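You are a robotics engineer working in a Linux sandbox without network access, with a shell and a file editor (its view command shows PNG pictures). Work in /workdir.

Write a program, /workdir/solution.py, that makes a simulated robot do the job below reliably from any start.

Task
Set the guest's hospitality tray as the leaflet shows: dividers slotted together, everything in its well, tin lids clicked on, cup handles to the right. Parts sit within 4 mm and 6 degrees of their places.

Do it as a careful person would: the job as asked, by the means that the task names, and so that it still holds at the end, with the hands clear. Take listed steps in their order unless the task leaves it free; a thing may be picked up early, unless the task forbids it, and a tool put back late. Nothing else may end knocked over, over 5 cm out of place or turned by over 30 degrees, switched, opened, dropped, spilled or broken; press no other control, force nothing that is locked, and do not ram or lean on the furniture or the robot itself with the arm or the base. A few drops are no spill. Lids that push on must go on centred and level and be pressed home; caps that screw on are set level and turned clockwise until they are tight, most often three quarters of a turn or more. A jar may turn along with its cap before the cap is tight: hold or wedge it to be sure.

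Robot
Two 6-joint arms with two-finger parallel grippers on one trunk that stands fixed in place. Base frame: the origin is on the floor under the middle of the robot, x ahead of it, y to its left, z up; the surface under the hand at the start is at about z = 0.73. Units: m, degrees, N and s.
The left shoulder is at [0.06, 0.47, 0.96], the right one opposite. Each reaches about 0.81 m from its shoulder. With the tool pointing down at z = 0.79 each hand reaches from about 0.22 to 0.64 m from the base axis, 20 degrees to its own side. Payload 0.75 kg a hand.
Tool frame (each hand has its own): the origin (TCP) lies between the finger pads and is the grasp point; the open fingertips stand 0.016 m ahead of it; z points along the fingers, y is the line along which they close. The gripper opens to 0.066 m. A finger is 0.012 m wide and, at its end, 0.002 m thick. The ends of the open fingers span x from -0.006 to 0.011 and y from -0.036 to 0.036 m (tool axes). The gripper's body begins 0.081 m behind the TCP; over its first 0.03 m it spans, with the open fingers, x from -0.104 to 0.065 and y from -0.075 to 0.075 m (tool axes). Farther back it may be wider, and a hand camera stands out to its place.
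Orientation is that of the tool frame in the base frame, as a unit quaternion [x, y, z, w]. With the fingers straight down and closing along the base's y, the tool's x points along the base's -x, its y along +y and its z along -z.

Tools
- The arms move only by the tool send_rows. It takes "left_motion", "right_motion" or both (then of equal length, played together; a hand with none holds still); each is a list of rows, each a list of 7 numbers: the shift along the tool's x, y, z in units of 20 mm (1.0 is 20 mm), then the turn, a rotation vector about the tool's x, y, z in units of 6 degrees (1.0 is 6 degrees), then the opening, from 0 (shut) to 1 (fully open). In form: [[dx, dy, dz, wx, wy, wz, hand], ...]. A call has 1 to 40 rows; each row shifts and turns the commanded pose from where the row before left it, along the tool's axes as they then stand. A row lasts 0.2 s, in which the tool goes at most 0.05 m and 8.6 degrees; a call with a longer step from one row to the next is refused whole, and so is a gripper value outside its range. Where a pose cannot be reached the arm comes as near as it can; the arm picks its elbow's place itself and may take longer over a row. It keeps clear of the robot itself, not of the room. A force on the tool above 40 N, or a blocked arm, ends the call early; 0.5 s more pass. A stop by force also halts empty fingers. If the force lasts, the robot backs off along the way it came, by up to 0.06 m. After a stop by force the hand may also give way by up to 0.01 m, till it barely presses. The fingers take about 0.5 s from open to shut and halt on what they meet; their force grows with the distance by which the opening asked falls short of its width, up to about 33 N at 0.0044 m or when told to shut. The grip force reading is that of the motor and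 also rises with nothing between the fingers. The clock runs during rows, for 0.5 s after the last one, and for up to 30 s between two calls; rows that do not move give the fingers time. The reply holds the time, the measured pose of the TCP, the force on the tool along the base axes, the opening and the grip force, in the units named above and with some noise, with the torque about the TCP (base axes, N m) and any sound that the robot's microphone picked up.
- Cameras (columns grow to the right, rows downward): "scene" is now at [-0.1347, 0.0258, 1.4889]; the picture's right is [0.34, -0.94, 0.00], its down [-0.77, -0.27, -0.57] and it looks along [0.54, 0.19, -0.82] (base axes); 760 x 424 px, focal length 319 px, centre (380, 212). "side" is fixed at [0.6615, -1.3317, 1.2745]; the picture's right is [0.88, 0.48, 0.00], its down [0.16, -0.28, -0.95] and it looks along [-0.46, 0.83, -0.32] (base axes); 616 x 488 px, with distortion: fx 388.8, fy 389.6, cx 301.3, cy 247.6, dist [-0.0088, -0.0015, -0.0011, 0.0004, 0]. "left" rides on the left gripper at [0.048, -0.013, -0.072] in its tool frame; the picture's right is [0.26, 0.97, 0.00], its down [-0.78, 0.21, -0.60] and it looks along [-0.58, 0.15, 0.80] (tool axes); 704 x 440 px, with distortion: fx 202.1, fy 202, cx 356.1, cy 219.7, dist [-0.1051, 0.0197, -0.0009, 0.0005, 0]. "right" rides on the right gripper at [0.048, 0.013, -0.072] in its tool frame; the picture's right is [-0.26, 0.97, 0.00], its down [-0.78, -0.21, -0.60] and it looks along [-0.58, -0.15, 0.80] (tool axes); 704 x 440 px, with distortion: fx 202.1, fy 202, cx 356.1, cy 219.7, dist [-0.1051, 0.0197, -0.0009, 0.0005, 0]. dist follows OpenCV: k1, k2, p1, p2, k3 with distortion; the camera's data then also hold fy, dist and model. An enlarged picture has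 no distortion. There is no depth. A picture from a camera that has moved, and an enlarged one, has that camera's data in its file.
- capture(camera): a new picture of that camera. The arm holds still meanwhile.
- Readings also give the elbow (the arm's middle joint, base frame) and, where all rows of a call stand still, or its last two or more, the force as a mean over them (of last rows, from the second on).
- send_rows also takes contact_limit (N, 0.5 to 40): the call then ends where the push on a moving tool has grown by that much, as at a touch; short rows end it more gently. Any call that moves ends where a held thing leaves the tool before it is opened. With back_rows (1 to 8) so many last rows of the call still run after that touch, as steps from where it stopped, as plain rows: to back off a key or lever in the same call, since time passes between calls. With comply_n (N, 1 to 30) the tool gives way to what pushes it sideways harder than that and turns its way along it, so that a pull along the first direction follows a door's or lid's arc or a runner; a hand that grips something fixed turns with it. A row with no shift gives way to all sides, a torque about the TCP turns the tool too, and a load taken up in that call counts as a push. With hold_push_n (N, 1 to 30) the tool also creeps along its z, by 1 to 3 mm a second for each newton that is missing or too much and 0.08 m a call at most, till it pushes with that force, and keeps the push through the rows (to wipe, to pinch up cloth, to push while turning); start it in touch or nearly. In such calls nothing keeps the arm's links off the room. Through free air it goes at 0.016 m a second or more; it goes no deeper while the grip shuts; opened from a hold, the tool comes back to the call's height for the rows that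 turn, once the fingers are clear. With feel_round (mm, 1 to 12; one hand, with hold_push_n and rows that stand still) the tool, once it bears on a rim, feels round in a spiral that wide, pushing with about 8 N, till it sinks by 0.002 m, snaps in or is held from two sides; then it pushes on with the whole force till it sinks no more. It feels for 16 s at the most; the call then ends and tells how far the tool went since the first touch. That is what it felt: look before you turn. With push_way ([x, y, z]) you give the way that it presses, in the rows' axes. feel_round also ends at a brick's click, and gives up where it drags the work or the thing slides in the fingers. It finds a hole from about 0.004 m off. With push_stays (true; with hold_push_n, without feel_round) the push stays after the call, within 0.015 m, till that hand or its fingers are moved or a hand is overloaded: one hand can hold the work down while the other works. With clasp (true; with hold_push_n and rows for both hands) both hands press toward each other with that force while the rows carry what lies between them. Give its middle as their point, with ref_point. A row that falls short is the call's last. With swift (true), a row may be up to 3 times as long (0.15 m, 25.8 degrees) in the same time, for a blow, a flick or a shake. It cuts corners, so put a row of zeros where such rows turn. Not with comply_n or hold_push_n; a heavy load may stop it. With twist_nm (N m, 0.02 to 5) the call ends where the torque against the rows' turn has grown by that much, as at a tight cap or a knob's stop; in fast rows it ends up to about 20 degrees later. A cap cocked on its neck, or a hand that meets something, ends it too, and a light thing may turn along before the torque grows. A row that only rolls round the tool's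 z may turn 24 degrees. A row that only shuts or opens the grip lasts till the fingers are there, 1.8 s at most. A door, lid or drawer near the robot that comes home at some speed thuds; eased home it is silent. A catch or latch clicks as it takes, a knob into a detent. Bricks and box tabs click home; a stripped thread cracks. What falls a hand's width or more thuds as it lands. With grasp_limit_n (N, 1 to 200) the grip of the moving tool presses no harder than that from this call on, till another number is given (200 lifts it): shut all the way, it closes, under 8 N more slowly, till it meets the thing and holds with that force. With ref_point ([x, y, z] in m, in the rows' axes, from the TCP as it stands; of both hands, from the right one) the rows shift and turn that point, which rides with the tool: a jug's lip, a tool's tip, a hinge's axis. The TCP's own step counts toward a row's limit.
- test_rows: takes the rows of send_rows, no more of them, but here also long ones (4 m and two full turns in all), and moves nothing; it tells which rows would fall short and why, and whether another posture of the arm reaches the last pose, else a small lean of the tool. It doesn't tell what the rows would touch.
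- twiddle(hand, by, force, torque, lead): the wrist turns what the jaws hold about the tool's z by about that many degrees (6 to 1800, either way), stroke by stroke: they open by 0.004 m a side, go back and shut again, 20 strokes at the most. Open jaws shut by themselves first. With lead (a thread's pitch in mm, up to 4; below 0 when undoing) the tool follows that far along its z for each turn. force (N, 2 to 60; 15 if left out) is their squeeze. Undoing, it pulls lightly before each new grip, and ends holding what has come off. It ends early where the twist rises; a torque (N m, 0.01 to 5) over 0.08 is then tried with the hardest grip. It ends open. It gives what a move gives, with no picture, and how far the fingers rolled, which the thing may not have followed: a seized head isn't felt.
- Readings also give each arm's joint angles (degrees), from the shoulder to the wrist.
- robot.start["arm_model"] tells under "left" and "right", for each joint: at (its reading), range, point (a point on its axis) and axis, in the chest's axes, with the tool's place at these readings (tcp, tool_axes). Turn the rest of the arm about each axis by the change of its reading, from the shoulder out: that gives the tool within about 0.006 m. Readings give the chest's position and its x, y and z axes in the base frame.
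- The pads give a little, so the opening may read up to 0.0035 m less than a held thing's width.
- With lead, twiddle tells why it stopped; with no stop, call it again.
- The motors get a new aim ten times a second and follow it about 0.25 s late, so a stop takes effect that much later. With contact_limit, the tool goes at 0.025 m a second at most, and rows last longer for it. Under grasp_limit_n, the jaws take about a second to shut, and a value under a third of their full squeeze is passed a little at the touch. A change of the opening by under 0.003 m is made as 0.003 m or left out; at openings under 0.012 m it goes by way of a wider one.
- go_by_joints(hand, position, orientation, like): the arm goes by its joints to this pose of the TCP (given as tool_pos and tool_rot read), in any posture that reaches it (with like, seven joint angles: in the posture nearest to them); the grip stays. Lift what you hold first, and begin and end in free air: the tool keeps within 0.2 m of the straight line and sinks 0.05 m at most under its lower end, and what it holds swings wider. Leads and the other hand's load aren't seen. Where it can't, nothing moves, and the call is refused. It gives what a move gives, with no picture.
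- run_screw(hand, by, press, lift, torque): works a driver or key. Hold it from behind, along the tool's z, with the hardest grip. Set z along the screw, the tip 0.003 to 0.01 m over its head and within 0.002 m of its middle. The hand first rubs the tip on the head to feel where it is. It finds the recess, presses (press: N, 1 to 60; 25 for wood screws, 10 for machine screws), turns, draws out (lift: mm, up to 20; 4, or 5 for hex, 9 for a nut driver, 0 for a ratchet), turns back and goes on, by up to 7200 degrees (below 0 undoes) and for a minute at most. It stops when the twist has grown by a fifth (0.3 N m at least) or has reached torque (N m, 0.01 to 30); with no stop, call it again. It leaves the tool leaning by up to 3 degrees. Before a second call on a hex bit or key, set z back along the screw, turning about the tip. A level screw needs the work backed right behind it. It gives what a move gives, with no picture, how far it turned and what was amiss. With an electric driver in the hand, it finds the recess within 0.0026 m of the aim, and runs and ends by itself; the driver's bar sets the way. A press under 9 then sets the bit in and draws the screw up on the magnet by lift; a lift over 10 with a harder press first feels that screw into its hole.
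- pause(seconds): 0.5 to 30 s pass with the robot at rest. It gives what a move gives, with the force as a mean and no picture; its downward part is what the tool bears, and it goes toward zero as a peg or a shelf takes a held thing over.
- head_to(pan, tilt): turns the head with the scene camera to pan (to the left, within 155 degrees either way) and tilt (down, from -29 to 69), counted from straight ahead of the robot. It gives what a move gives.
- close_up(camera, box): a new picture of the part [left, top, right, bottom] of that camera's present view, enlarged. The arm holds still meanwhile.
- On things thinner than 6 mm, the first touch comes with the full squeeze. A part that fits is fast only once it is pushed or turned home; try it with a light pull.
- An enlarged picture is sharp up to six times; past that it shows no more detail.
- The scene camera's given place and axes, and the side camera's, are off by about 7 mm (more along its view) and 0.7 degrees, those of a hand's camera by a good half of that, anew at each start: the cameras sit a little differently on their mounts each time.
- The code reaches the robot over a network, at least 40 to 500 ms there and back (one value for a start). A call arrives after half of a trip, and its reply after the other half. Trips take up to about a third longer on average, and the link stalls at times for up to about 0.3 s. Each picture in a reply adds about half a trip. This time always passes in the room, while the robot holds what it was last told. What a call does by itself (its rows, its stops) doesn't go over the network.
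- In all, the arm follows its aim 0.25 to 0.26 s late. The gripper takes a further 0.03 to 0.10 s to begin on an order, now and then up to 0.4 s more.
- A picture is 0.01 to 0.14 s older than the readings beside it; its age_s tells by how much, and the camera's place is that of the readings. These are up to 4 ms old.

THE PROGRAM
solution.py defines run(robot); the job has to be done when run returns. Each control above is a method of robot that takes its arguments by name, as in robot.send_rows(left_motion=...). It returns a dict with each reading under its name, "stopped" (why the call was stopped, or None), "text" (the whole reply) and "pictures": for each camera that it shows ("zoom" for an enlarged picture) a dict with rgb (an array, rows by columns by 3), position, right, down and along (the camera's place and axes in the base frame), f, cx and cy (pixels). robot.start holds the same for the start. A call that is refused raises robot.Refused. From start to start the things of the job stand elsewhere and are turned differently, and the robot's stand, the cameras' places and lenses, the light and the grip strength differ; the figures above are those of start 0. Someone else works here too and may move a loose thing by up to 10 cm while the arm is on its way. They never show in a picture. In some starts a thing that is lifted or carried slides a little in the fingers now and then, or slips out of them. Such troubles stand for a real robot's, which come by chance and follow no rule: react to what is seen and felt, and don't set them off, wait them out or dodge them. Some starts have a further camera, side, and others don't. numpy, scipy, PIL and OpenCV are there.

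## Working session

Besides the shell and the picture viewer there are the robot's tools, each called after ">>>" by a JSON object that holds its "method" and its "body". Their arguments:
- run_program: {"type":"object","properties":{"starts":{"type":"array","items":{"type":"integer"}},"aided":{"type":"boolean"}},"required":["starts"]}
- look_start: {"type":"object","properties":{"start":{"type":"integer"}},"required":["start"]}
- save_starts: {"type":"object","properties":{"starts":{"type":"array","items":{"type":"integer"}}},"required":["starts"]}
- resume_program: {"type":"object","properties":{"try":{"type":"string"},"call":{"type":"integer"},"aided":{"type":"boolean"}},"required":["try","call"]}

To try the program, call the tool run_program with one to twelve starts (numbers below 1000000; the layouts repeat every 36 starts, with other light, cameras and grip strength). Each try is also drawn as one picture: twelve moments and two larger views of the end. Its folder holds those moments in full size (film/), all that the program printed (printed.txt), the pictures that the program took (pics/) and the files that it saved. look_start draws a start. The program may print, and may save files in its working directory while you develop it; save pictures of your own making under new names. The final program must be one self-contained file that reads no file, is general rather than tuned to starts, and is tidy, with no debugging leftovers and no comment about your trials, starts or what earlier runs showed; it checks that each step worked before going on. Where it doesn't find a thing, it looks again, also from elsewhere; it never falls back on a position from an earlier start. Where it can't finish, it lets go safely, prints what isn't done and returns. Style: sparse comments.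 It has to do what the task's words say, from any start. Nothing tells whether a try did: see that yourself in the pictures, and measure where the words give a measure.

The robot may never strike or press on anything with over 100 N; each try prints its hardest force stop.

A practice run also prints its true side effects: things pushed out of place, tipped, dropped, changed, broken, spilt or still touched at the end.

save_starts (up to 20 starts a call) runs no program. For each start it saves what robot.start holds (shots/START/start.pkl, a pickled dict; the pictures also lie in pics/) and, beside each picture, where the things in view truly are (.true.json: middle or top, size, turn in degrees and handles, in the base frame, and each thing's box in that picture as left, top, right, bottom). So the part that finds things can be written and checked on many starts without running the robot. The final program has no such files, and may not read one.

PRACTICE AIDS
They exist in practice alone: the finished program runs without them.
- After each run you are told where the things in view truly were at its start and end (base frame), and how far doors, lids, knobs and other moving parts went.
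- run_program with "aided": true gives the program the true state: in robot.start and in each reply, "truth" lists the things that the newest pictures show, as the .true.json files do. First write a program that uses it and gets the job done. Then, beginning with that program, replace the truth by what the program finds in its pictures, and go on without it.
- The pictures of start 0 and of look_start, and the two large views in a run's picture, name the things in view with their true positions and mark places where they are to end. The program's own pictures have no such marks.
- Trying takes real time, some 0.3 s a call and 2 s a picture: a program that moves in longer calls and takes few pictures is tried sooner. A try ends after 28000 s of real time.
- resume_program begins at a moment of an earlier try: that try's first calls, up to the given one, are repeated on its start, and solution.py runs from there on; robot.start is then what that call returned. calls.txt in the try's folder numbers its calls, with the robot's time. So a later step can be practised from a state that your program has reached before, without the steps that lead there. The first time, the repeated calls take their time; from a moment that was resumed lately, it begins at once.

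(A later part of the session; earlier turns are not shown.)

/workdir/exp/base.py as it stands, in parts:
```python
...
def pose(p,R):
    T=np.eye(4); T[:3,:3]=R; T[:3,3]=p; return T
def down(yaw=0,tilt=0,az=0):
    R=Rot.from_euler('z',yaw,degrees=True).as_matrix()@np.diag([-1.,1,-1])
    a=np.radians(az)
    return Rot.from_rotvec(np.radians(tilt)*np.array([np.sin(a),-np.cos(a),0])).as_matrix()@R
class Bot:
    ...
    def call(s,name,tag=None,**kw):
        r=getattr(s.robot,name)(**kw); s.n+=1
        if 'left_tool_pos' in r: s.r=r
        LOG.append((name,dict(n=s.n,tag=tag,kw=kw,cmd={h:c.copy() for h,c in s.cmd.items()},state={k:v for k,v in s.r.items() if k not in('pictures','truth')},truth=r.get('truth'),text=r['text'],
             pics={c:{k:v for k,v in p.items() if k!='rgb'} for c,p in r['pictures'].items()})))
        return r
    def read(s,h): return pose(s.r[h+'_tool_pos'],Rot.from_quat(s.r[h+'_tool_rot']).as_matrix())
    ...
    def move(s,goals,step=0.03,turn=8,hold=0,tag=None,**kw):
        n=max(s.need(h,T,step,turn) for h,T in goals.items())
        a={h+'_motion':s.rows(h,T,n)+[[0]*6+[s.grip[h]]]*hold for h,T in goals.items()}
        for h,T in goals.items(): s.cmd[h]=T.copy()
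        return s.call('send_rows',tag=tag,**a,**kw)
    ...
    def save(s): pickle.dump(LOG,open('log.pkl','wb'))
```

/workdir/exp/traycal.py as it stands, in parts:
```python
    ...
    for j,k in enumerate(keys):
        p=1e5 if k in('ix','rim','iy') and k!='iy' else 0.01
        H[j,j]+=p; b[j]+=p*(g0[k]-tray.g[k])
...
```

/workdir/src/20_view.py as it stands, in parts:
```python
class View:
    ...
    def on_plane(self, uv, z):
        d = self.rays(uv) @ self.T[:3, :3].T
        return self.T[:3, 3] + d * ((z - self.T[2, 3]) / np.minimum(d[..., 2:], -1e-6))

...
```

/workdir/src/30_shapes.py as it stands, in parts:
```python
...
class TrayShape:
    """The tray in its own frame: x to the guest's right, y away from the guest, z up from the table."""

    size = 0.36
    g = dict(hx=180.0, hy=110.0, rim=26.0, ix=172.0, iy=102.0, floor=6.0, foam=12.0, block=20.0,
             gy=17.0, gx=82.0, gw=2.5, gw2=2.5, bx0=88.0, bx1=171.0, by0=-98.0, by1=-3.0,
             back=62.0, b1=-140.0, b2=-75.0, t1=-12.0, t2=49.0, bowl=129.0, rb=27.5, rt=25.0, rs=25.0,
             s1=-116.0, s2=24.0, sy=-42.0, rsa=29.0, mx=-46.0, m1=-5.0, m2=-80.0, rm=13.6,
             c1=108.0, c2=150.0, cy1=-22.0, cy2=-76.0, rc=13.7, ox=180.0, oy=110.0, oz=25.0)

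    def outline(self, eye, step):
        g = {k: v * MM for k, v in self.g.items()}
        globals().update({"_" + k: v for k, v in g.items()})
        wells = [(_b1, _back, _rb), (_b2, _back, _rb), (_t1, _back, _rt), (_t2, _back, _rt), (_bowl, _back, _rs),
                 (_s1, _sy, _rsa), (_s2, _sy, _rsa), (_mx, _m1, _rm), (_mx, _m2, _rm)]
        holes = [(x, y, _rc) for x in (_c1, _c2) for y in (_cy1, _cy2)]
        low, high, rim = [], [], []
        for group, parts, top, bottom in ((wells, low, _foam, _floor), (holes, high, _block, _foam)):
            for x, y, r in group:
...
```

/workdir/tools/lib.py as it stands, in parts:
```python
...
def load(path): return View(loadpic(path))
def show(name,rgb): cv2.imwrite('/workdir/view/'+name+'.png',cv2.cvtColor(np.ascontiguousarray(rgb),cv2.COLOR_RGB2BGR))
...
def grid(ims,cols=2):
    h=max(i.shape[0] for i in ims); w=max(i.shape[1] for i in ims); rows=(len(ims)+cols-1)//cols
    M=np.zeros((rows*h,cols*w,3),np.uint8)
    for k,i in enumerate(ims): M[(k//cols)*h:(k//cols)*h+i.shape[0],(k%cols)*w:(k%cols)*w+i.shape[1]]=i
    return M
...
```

View /workdir/view/a.png

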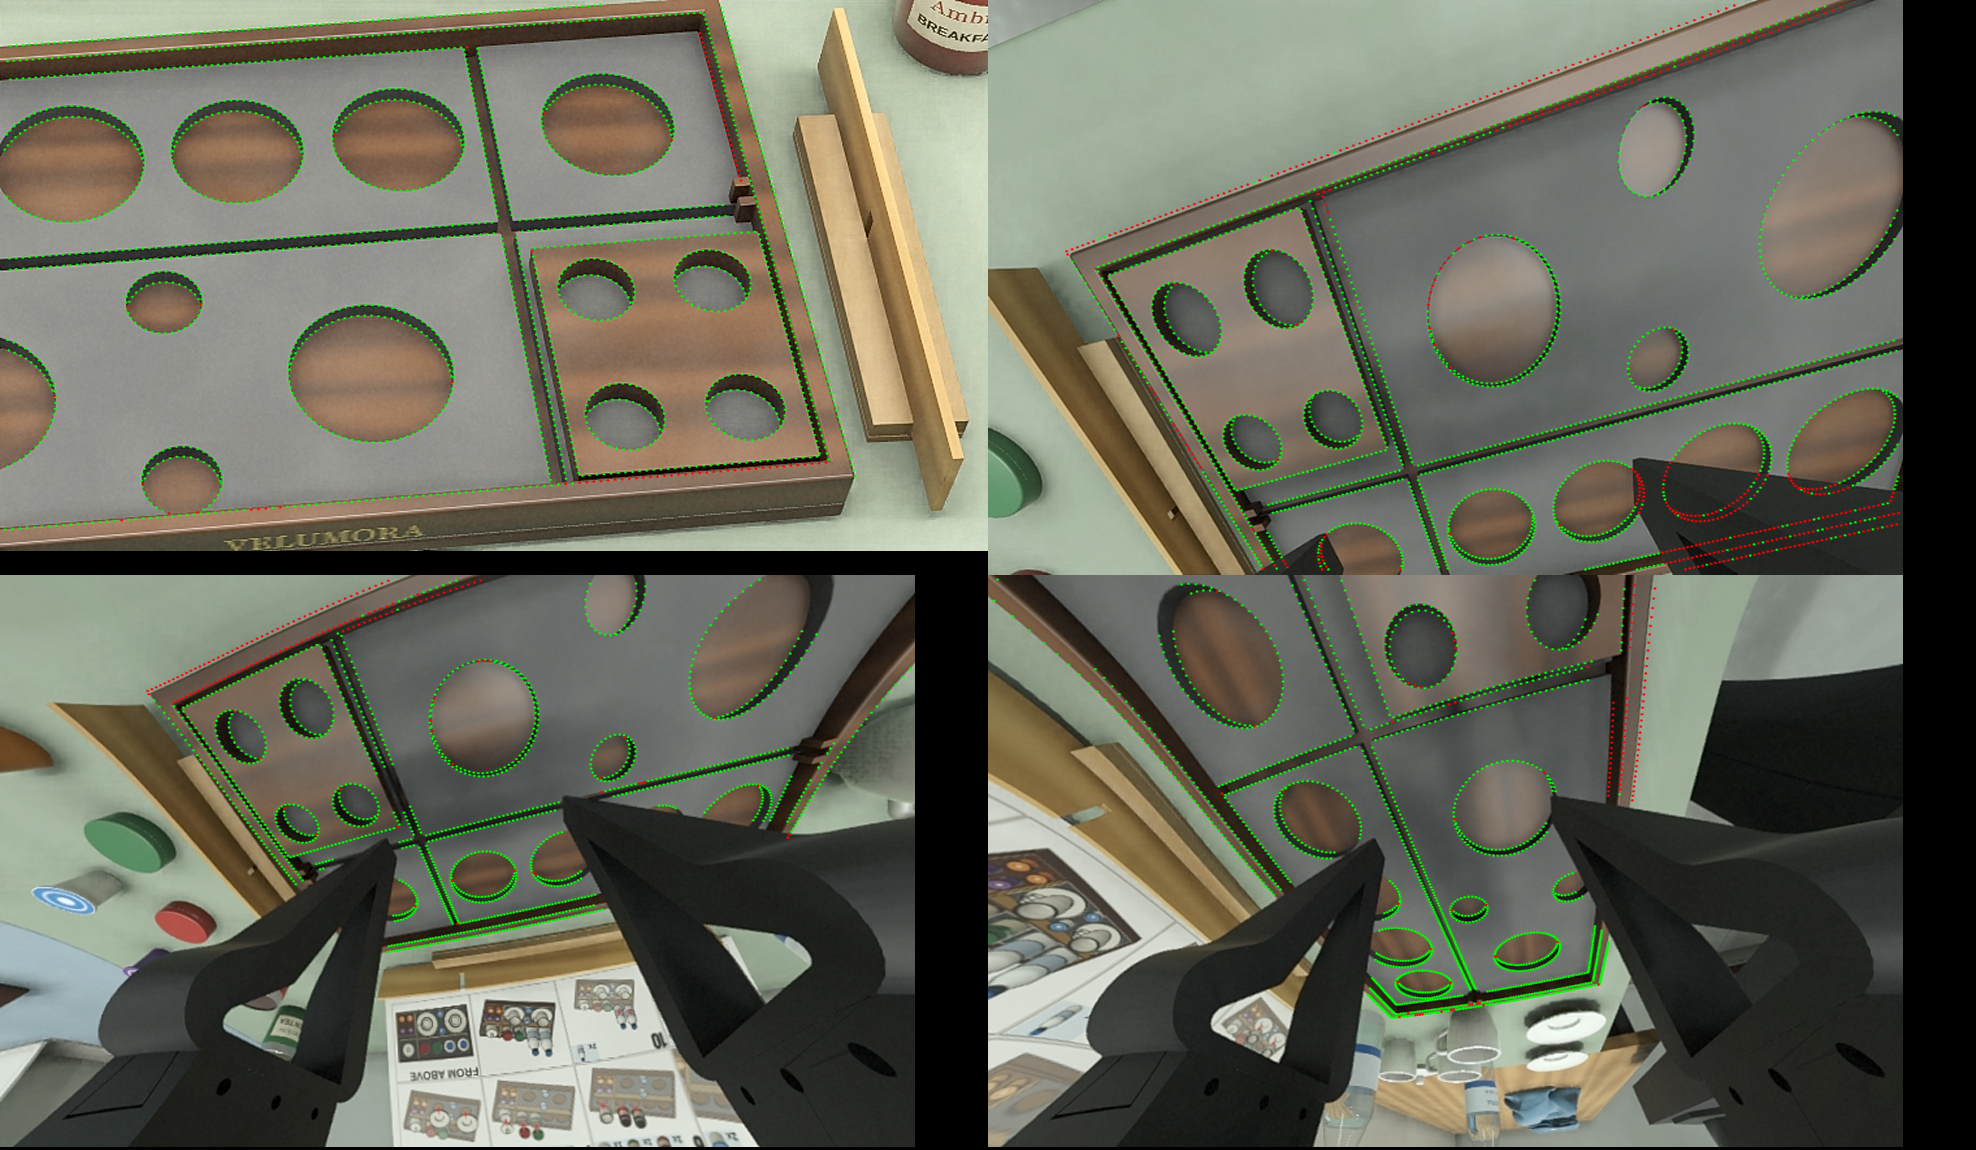

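```bash
cd /workdir; python3 - <<'EOF'
import re
s=open('src/30_shapes.py').read()
a=s.index('    g = dict('); b=s.index('    def outline')
s=s[:a]+'''    g = dict(hx=180.0, hy=110.0, rim=26.0, ix=172.0, iy=102.0, floor=8.0, foam=14.0, block=24.0,
             gy=16.0, gx=82.0, gw=2.5, gw2=2.5, bx0=87.0, bx1=170.0, by0=-98.0, by1=-2.0,
             back=61.0, b1=-140.0, b2=-76.0, t1=-13.0, t2=48.0, bowl=128.0, rb=27.75, rt=24.75, rs=25.0,
             s1=-116.0, s2=24.0, sy=-43.0, rsa=29.0, mx=-46.0, m1=-6.0, m2=-81.0, rm=13.6,
             c1=107.0, c2=149.0, cy1=-22.0, cy2=-76.0, rc=13.5, ox=179.5, oy=109.5, oz=25.5)

'''+s[b:]
open('src/30_shapes.py','w').write(s)
EOF
sed -i "s/k in('ix','rim','iy') and k!='iy'/k in('rim','b1','bowl')/" exp/traycal.py; python3 exp/traycal.py | tail -16
```

```text
{'hx': 180.0, 'hy': 110.0, 'rim': 26.0, 'ix': 172.51, 'iy': 102.55, 'floor': 9.06, 'foam': 15.53, 'block': 25.53, 'gy': 14.31, 'gx': 82.06, 'gw': 2.54, 'gw2': 2.62, 'bx0': 87.09, 'bx1': 170.19, 'by0': -99.81, 'by1': -3.63, 'back': 59.23, 'b1': -140.0, 'b2': -75.93, 't1': -12.94, 't2': 48.04, 'bowl': 128.0, 'rb': 27.78, 'rt': 24.8, 'rs': 24.98, 's1': -115.94, 's2': 24.06, 'sy': -44.76, 'rsa': 29.01, 'mx': -45.95, 'm1': -7.75, 'm2': -82.76, 'rm': 13.65, 'c1': 107.11, 'c2': 149.12, 'cy1': -23.66, 'cy2': -77.71, 'rc': 13.54, 'ox': 179.62, 'oy': 109.51, 'oz': 26.47}
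8 0.95 2452 0.23 [-1.39 -1.82  3.65 -0.26  0.26  0.39]
9 0.96 1729 0.25 [ 0.12 -0.86  4.52 -0.32  0.37  0.37]
10 0.96 1858 0.22 [-0.15 -1.35  4.86 -0.28  0.37  0.36]
17 0.9 1276 0.27 [-2.02 -6.16 -1.35  1.11  1.48  1.12]
18 0.81 1738 0.28 [-1.66 -6.48 -1.51  1.16  1.61  1.1 ]
20 0.96 1481 0.25 [-1.43 -6.31 -1.68  0.93  1.37  0.72]
66 0.97 1141 0.25 [-1.05 -5.81 -1.36  0.81  1.34  0.43]
68 0.98 1303 0.24 [-1.34 -6.46 -1.79  1.13  1.23  0.81]
71 0.95 1500 0.25 [-1.36 -7.24 -1.39  1.01  1.58  1.15]
73 0.92 1649 0.26 [ 2.06 -7.48 -2.34  0.93  0.98  0.66]
75 0.97 1656 0.23 [ 5.77 -5.76 -3.82  1.26  0.73  0.71]
78 0.96 1353 0.25 [-2.86 -2.84 -0.64  1.3   1.84  0.61]
81 0.98 1132 0.32 [-1.75  0.57 -1.54  1.8   1.82  0.64]
83 0.94 1405 0.24 [-1.72 -6.24 -0.95  1.06  1.47  0.85]
86 0.96 1480 0.25 [-1.27 -6.04 -1.61  0.96  1.37  0.72]
```

```bash
cd /workdir; python3 - <<'EOF'
import sys; sys.path.insert(0,'tools')
from lib import *
v=load('runs/004_start4/pics/007_scene.png')
print(v.on_plane(np.array([[208,179],[300,145]]),0.865),v.on_plane(np.array([[501,201],[497,225]]),0.742))
EOF
cat >> exp/base.py <<'EOF'
def look(b,cam,full,P,k,tag=None):
    p=full; d=np.array(P)-p['position']; x,y,z=d@p['right'],d@p['down'],d@p['along']; x/=z;y/=z
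    if 'dist' in p:
        k1,k2=p['dist'][:2]; r=x*x+y*y; g=1+r*(k1+r*k2); x*=g;y*=g
    H,W=p['rgb'].shape[:2]
    u=np.clip(p['cx']+p['f']*x,W/2/k,W-W/2/k); v=np.clip(p['cy']+p['f']*y,H/2/k,H-H/2/k)
    return b.call('close_up',tag=tag,camera=cam,box=[int(u-W/2/k),int(v-H/2/k),int(u+W/2/k),int(v+H/2/k)])
def run(robot):
    b=Bot(robot)
    f=open('out.txt','w')
    def P(*a): print(*a,file=f,flush=True)
    try: go(b,P)
    finally: b.save()
EOF
cat exp/base.py - > solution.py <<'EOF'
O=dict(bot1=(0.47,0.41,0.8),bot2=(0.61,0.17,0.8),red=(0.455,-0.405,0.737),green=(0.37,-0.375,0.737),cap=(0.309,-0.384,0.744),milk=(0.403,-0.46,0.743),tin=(0.527,-0.351,0.76),bowl=(0.579,0.259,0.753),slid=(0.593,0.399,0.744),saucer=(0.331,0.235,0.74),cup=(0.455,0.157,0.758),long=(0.594,-0.17,0.75),short=(0.409,-0.292,0.75))
def go(b,P):
    b.move({'left':pose((0.25,0.68,1.05),down()),'right':pose((0.25,-0.68,1.05),down())})
    b.call('head_to',pan=-5,tilt=52)
    p=b.call('capture',camera='scene')['pictures']['scene']
    look(b,'scene',p,(0.418,-0.076,0.74),4,'tray')
    for Q in [(0.5,0.4,0.78),(0.55,0.2,0.78),(0.33,0.3,0.74),(0.36,-0.4,0.74),(0.55,-0.4,0.74),(0.58,-0.1,0.74)]: look(b,'scene',p,Q,6)
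    def shots(h,T,names):
        b.move({h:T},hold=3)
        p=b.call('capture',camera=h,tag='full')['pictures'][h]
        for n,k in names: look(b,h,p,O[n],k,n)
    shots('left',pose((0.34,0.08,0.95),down(90)),[])
    shots('left',pose((0.34,0.06,0.80),down(90)),[('saucer',4)])
    shots('left',pose((0.40,0.02,0.80),down(60)),[('cup',4)])
    shots('left',pose((0.53,0.04,0.81),down(70)),[('bowl',5),('bot2',2),('slid',6)])
    shots('left',pose((0.44,0.06,0.95),down(70)),[])
    shots('left',pose((0.58,0.36,0.95),down(70)),[('slid',4),('bowl',3)])
    shots('left',pose((0.58,0.32,0.82),down(80)),[('slid',3)])
    shots('left',pose((0.45,0.2,0.95),down(0)),[])
    shots('left',pose((0.45,0.2,0.88),down(0)),[('cup',2.5)])
    shots('left',pose((0.33,0.24,0.88),down(0)),[('saucer',2)])
    shots('left',pose((0.33,0.24,0.80),down(0)),[('saucer',1.5)])
    for g in (0.5,0.2,0.0,1.0):
        b.grip['left']=g; b.move({'left':b.cmd['left']},hold=4); b.call('capture',camera='left',tag='grip'); P(b.r['left_gripper_width'],b.r['left_grip_force'])
        if g in(0,1): b.call('close_up',camera='left',box=[235,130,469,276],tag='gripzoom')
    b.move({'left':pose((0.33,0.24,1.0),down(0))})
    b.move({'left':pose((0.25,0.68,1.05),down())})
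    shots('right',pose((0.36,-0.2,0.95),down(-90)),[])
    shots('right',pose((0.33,-0.22,0.80),down(-90)),[('cap',6),('green',5),('milk',6),('short',2.5)])
    shots('right',pose((0.46,-0.2,0.80),down(-70)),[('tin',4),('red',5),('milk',6)])
    shots('right',pose((0.47,-0.14,0.80),down(0)),[('long',4)])
    shots('right',pose((0.40,-0.42,0.84),down(0)),[('milk',4),('green',3),('red',3),('tin',3)])
EOF
```

```text
[[0.5054 0.3858 0.865 ]
 [0.6187 0.1555 0.865 ]] [[ 0.4638 -0.417   0.742 ]
 [ 0.38   -0.379   0.742 ]]
```

>>> {"method": "run_program", "body": {"starts": [4]}}

```text
start 4: the program ran to its end; ended at 77 s after 77 calls; force stops 0; side effects: none; picture: runs/005_start4/film.png
truly, at the start (base frame, m): hospitality tray middle [0.418, -0.076, 0.743], turned -89.0 degrees; long divider middle [0.594, -0.087, 0.751], turned -92.0 degrees; short divider middle [0.409, -0.292, 0.751], turned -1.0 degrees; strong coffee capsule middle [0.506, -0.517, 0.744], turned 43.0 degrees; strong coffee capsule middle [0.608, -0.305, 0.744], turned 171.0 degrees; mild coffee capsule middle [0.362, -0.555, 0.744], turned 20.0 degrees; mild coffee capsule middle [0.309, -0.384, 0.744], turned 93.0 degrees; milk portion middle [0.403, -0.46, 0.743], turned -5.0 degrees; milk portion middle [0.706, -0.365, 0.743], turned 58.0 degrees; green tea tin middle [0.669, -0.443, 0.76], turned -164.0 degrees; breakfast tea tin middle [0.527, -0.351, 0.76], turned -89.0 degrees; sugar bowl middle [0.579, 0.259, 0.753], turned 8.0 degrees; sugar bowl lid middle [0.593, 0.399, 0.744], turned -140.0 degrees; saucer middle [0.331, 0.235, 0.74], turned -90.0 degrees; coffee cup middle [0.455, 0.157, 0.758], turned 9.0 degrees; saucer middle [0.339, 0.397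, 0.74], turned 29.0 degrees
truly, at the end (base frame, m): hospitality tray middle [0.418, -0.076, 0.743], turned -89.0 degrees; long divider middle [0.594, -0.087, 0.751], turned -92.0 degrees; short divider middle [0.409, -0.292, 0.751], turned -1.0 degrees; strong coffee capsule middle [0.506, -0.517, 0.744], turned 43.0 degrees; strong coffee capsule middle [0.608, -0.305, 0.744], turned 171.0 degrees; mild coffee capsule middle [0.362, -0.555, 0.744], turned 20.0 degrees; mild coffee capsule middle [0.309, -0.384, 0.744], turned 93.0 degrees; milk portion middle [0.403, -0.46, 0.743], turned -5.0 degrees; milk portion middle [0.706, -0.365, 0.743], turned 58.0 degrees; green tea tin middle [0.669, -0.443, 0.76], turned -164.0 degrees; breakfast tea tin middle [0.527, -0.351, 0.76], turned -89.0 degrees; sugar bowl middle [0.579, 0.259, 0.753], turned 8.0 degrees; sugar bowl lid middle [0.593, 0.399, 0.744], turned -140.0 degrees; saucer middle [0.331, 0.235, 0.74], turned -90.0 degrees; coffee cup middle [0.455, 0.157, 0.758], turned 9.0 degrees; saucer middle [0.339, 0.397, 0.74], turned 29.0 degrees
```

```bash
cd /workdir; d=$(ls -d runs/* | tail -1); cat $d/out.txt; python3 - <<EOF
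import pickle
L=pickle.load(open('$d/log.pkl','rb'))
print([(e['n'],e['tag'],e['kw']['camera'][0]) for n,e in L[1:] if e['pics']])
EOF
ls $d/pics/*.png | sed 's/.*\///' | tr '\n' ' '
```

```text
0.033 0.1
0.0129 0.0
0.0 25.6
0.066 0.1
[(3, None, 's'), (4, 'tray', 's'), (5, None, 's'), (6, None, 's'), (7, None, 's'), (8, None, 's'), (9, None, 's'), (10, None, 's'), (12, 'full', 'l'), (14, 'full', 'l'), (15, 'saucer', 'l'), (17, 'full', 'l'), (18, 'cup', 'l'), (20, 'full', 'l'), (21, 'bowl', 'l'), (22, 'bot2', 'l'), (23, 'slid', 'l'), (25, 'full', 'l'), (27, 'full', 'l'), (28, 'slid', 'l'), (29, 'bowl', 'l'), (31, 'full', 'l'), (32, 'slid', 'l'), (34, 'full', 'l'), (36, 'full', 'l'), (37, 'cup', 'l'), (39, 'full', 'l'), (40, 'saucer', 'l'), (42, 'full', 'l'), (43, 'saucer', 'l'), (45, 'grip', 'l'), (47, 'grip', 'l'), (49, 'grip', 'l'), (50, 'gripzoom', 'l'), (52, 'grip', 'l'), (53, 'gripzoom', 'l'), (57, 'full', 'r'), (59, 'full', 'r'), (60, 'cap', 'r'), (61, 'green', 'r'), (62, 'milk', 'r'), (63, 'short', 'r'), (65, 'full', 'r'), (66, 'tin', 'r'), (67, 'red', 'r'), (68, 'milk', 'r'), (70, 'full', 'r'), (71, 'long', 'r'), (73, 'full', 'r'), (74, 'milk', 'r'), (75, 'green', 'r'), (76, 'red', 'r'), (77, 'tin', 'r')]
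000_left.png 000_right.png 000_scene.png 000_side.png 004_scene.png 005_zoom.png 006_zoom.png 007_zoom.png 008_zoom.png 009_zoom.png 010_zoom.png 011_zoom.png 014_left.png 016_left.png 017_zoom.png 020_left.png 021_zoom.png 023_left.png 024_zoom.png 025_zoom.png 026_zoom.png 029_left.png 031_left.png 032_zoom.png 033_zoom.png 036_left.png 037_zoom.png 039_left.png 042_left.png 043_zoom.png 045_left.png 046_zoom.png 049_left.png 050_zoom.png 052_left.png 054_left.png 057_left.png 058_zoom.png 060_left.png 061_zoom.png 067_right.png 069_right.png 070_zoom.png 071_zoom.png 072_zoom.png 073_zoom.png 076_right.png 077_zoom.png 078_zoom.png 079_zoom.png 081_right.png 082_zoom.png 085_right.png 086_zoom.png 087_zoom.png 088_zoom.png 089_zoom.png 
```

```bash
cd /workdir; python3 - <<'EOF'
import sys; sys.path.insert(0,'tools')
from lib import *
d='runs/005_start4/pics/'
ims=[]
for n in [17,21,24,25,26,37,70,71,72,73,77,82]:
    im=load(d+'%03d_zoom.png'%n).rgb[::-1,::-1].copy(); im=cv2.resize((255*(im/255.)**0.85).astype(np.uint8),None,fx=0.8,fy=0.8,interpolation=cv2.INTER_AREA)
    cv2.putText(im,str(n),(5,15),0,0.5,(255,255,0)); ims.append(im)
show('a',grid(ims,3))
EOF
```

```text
(no output)
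```

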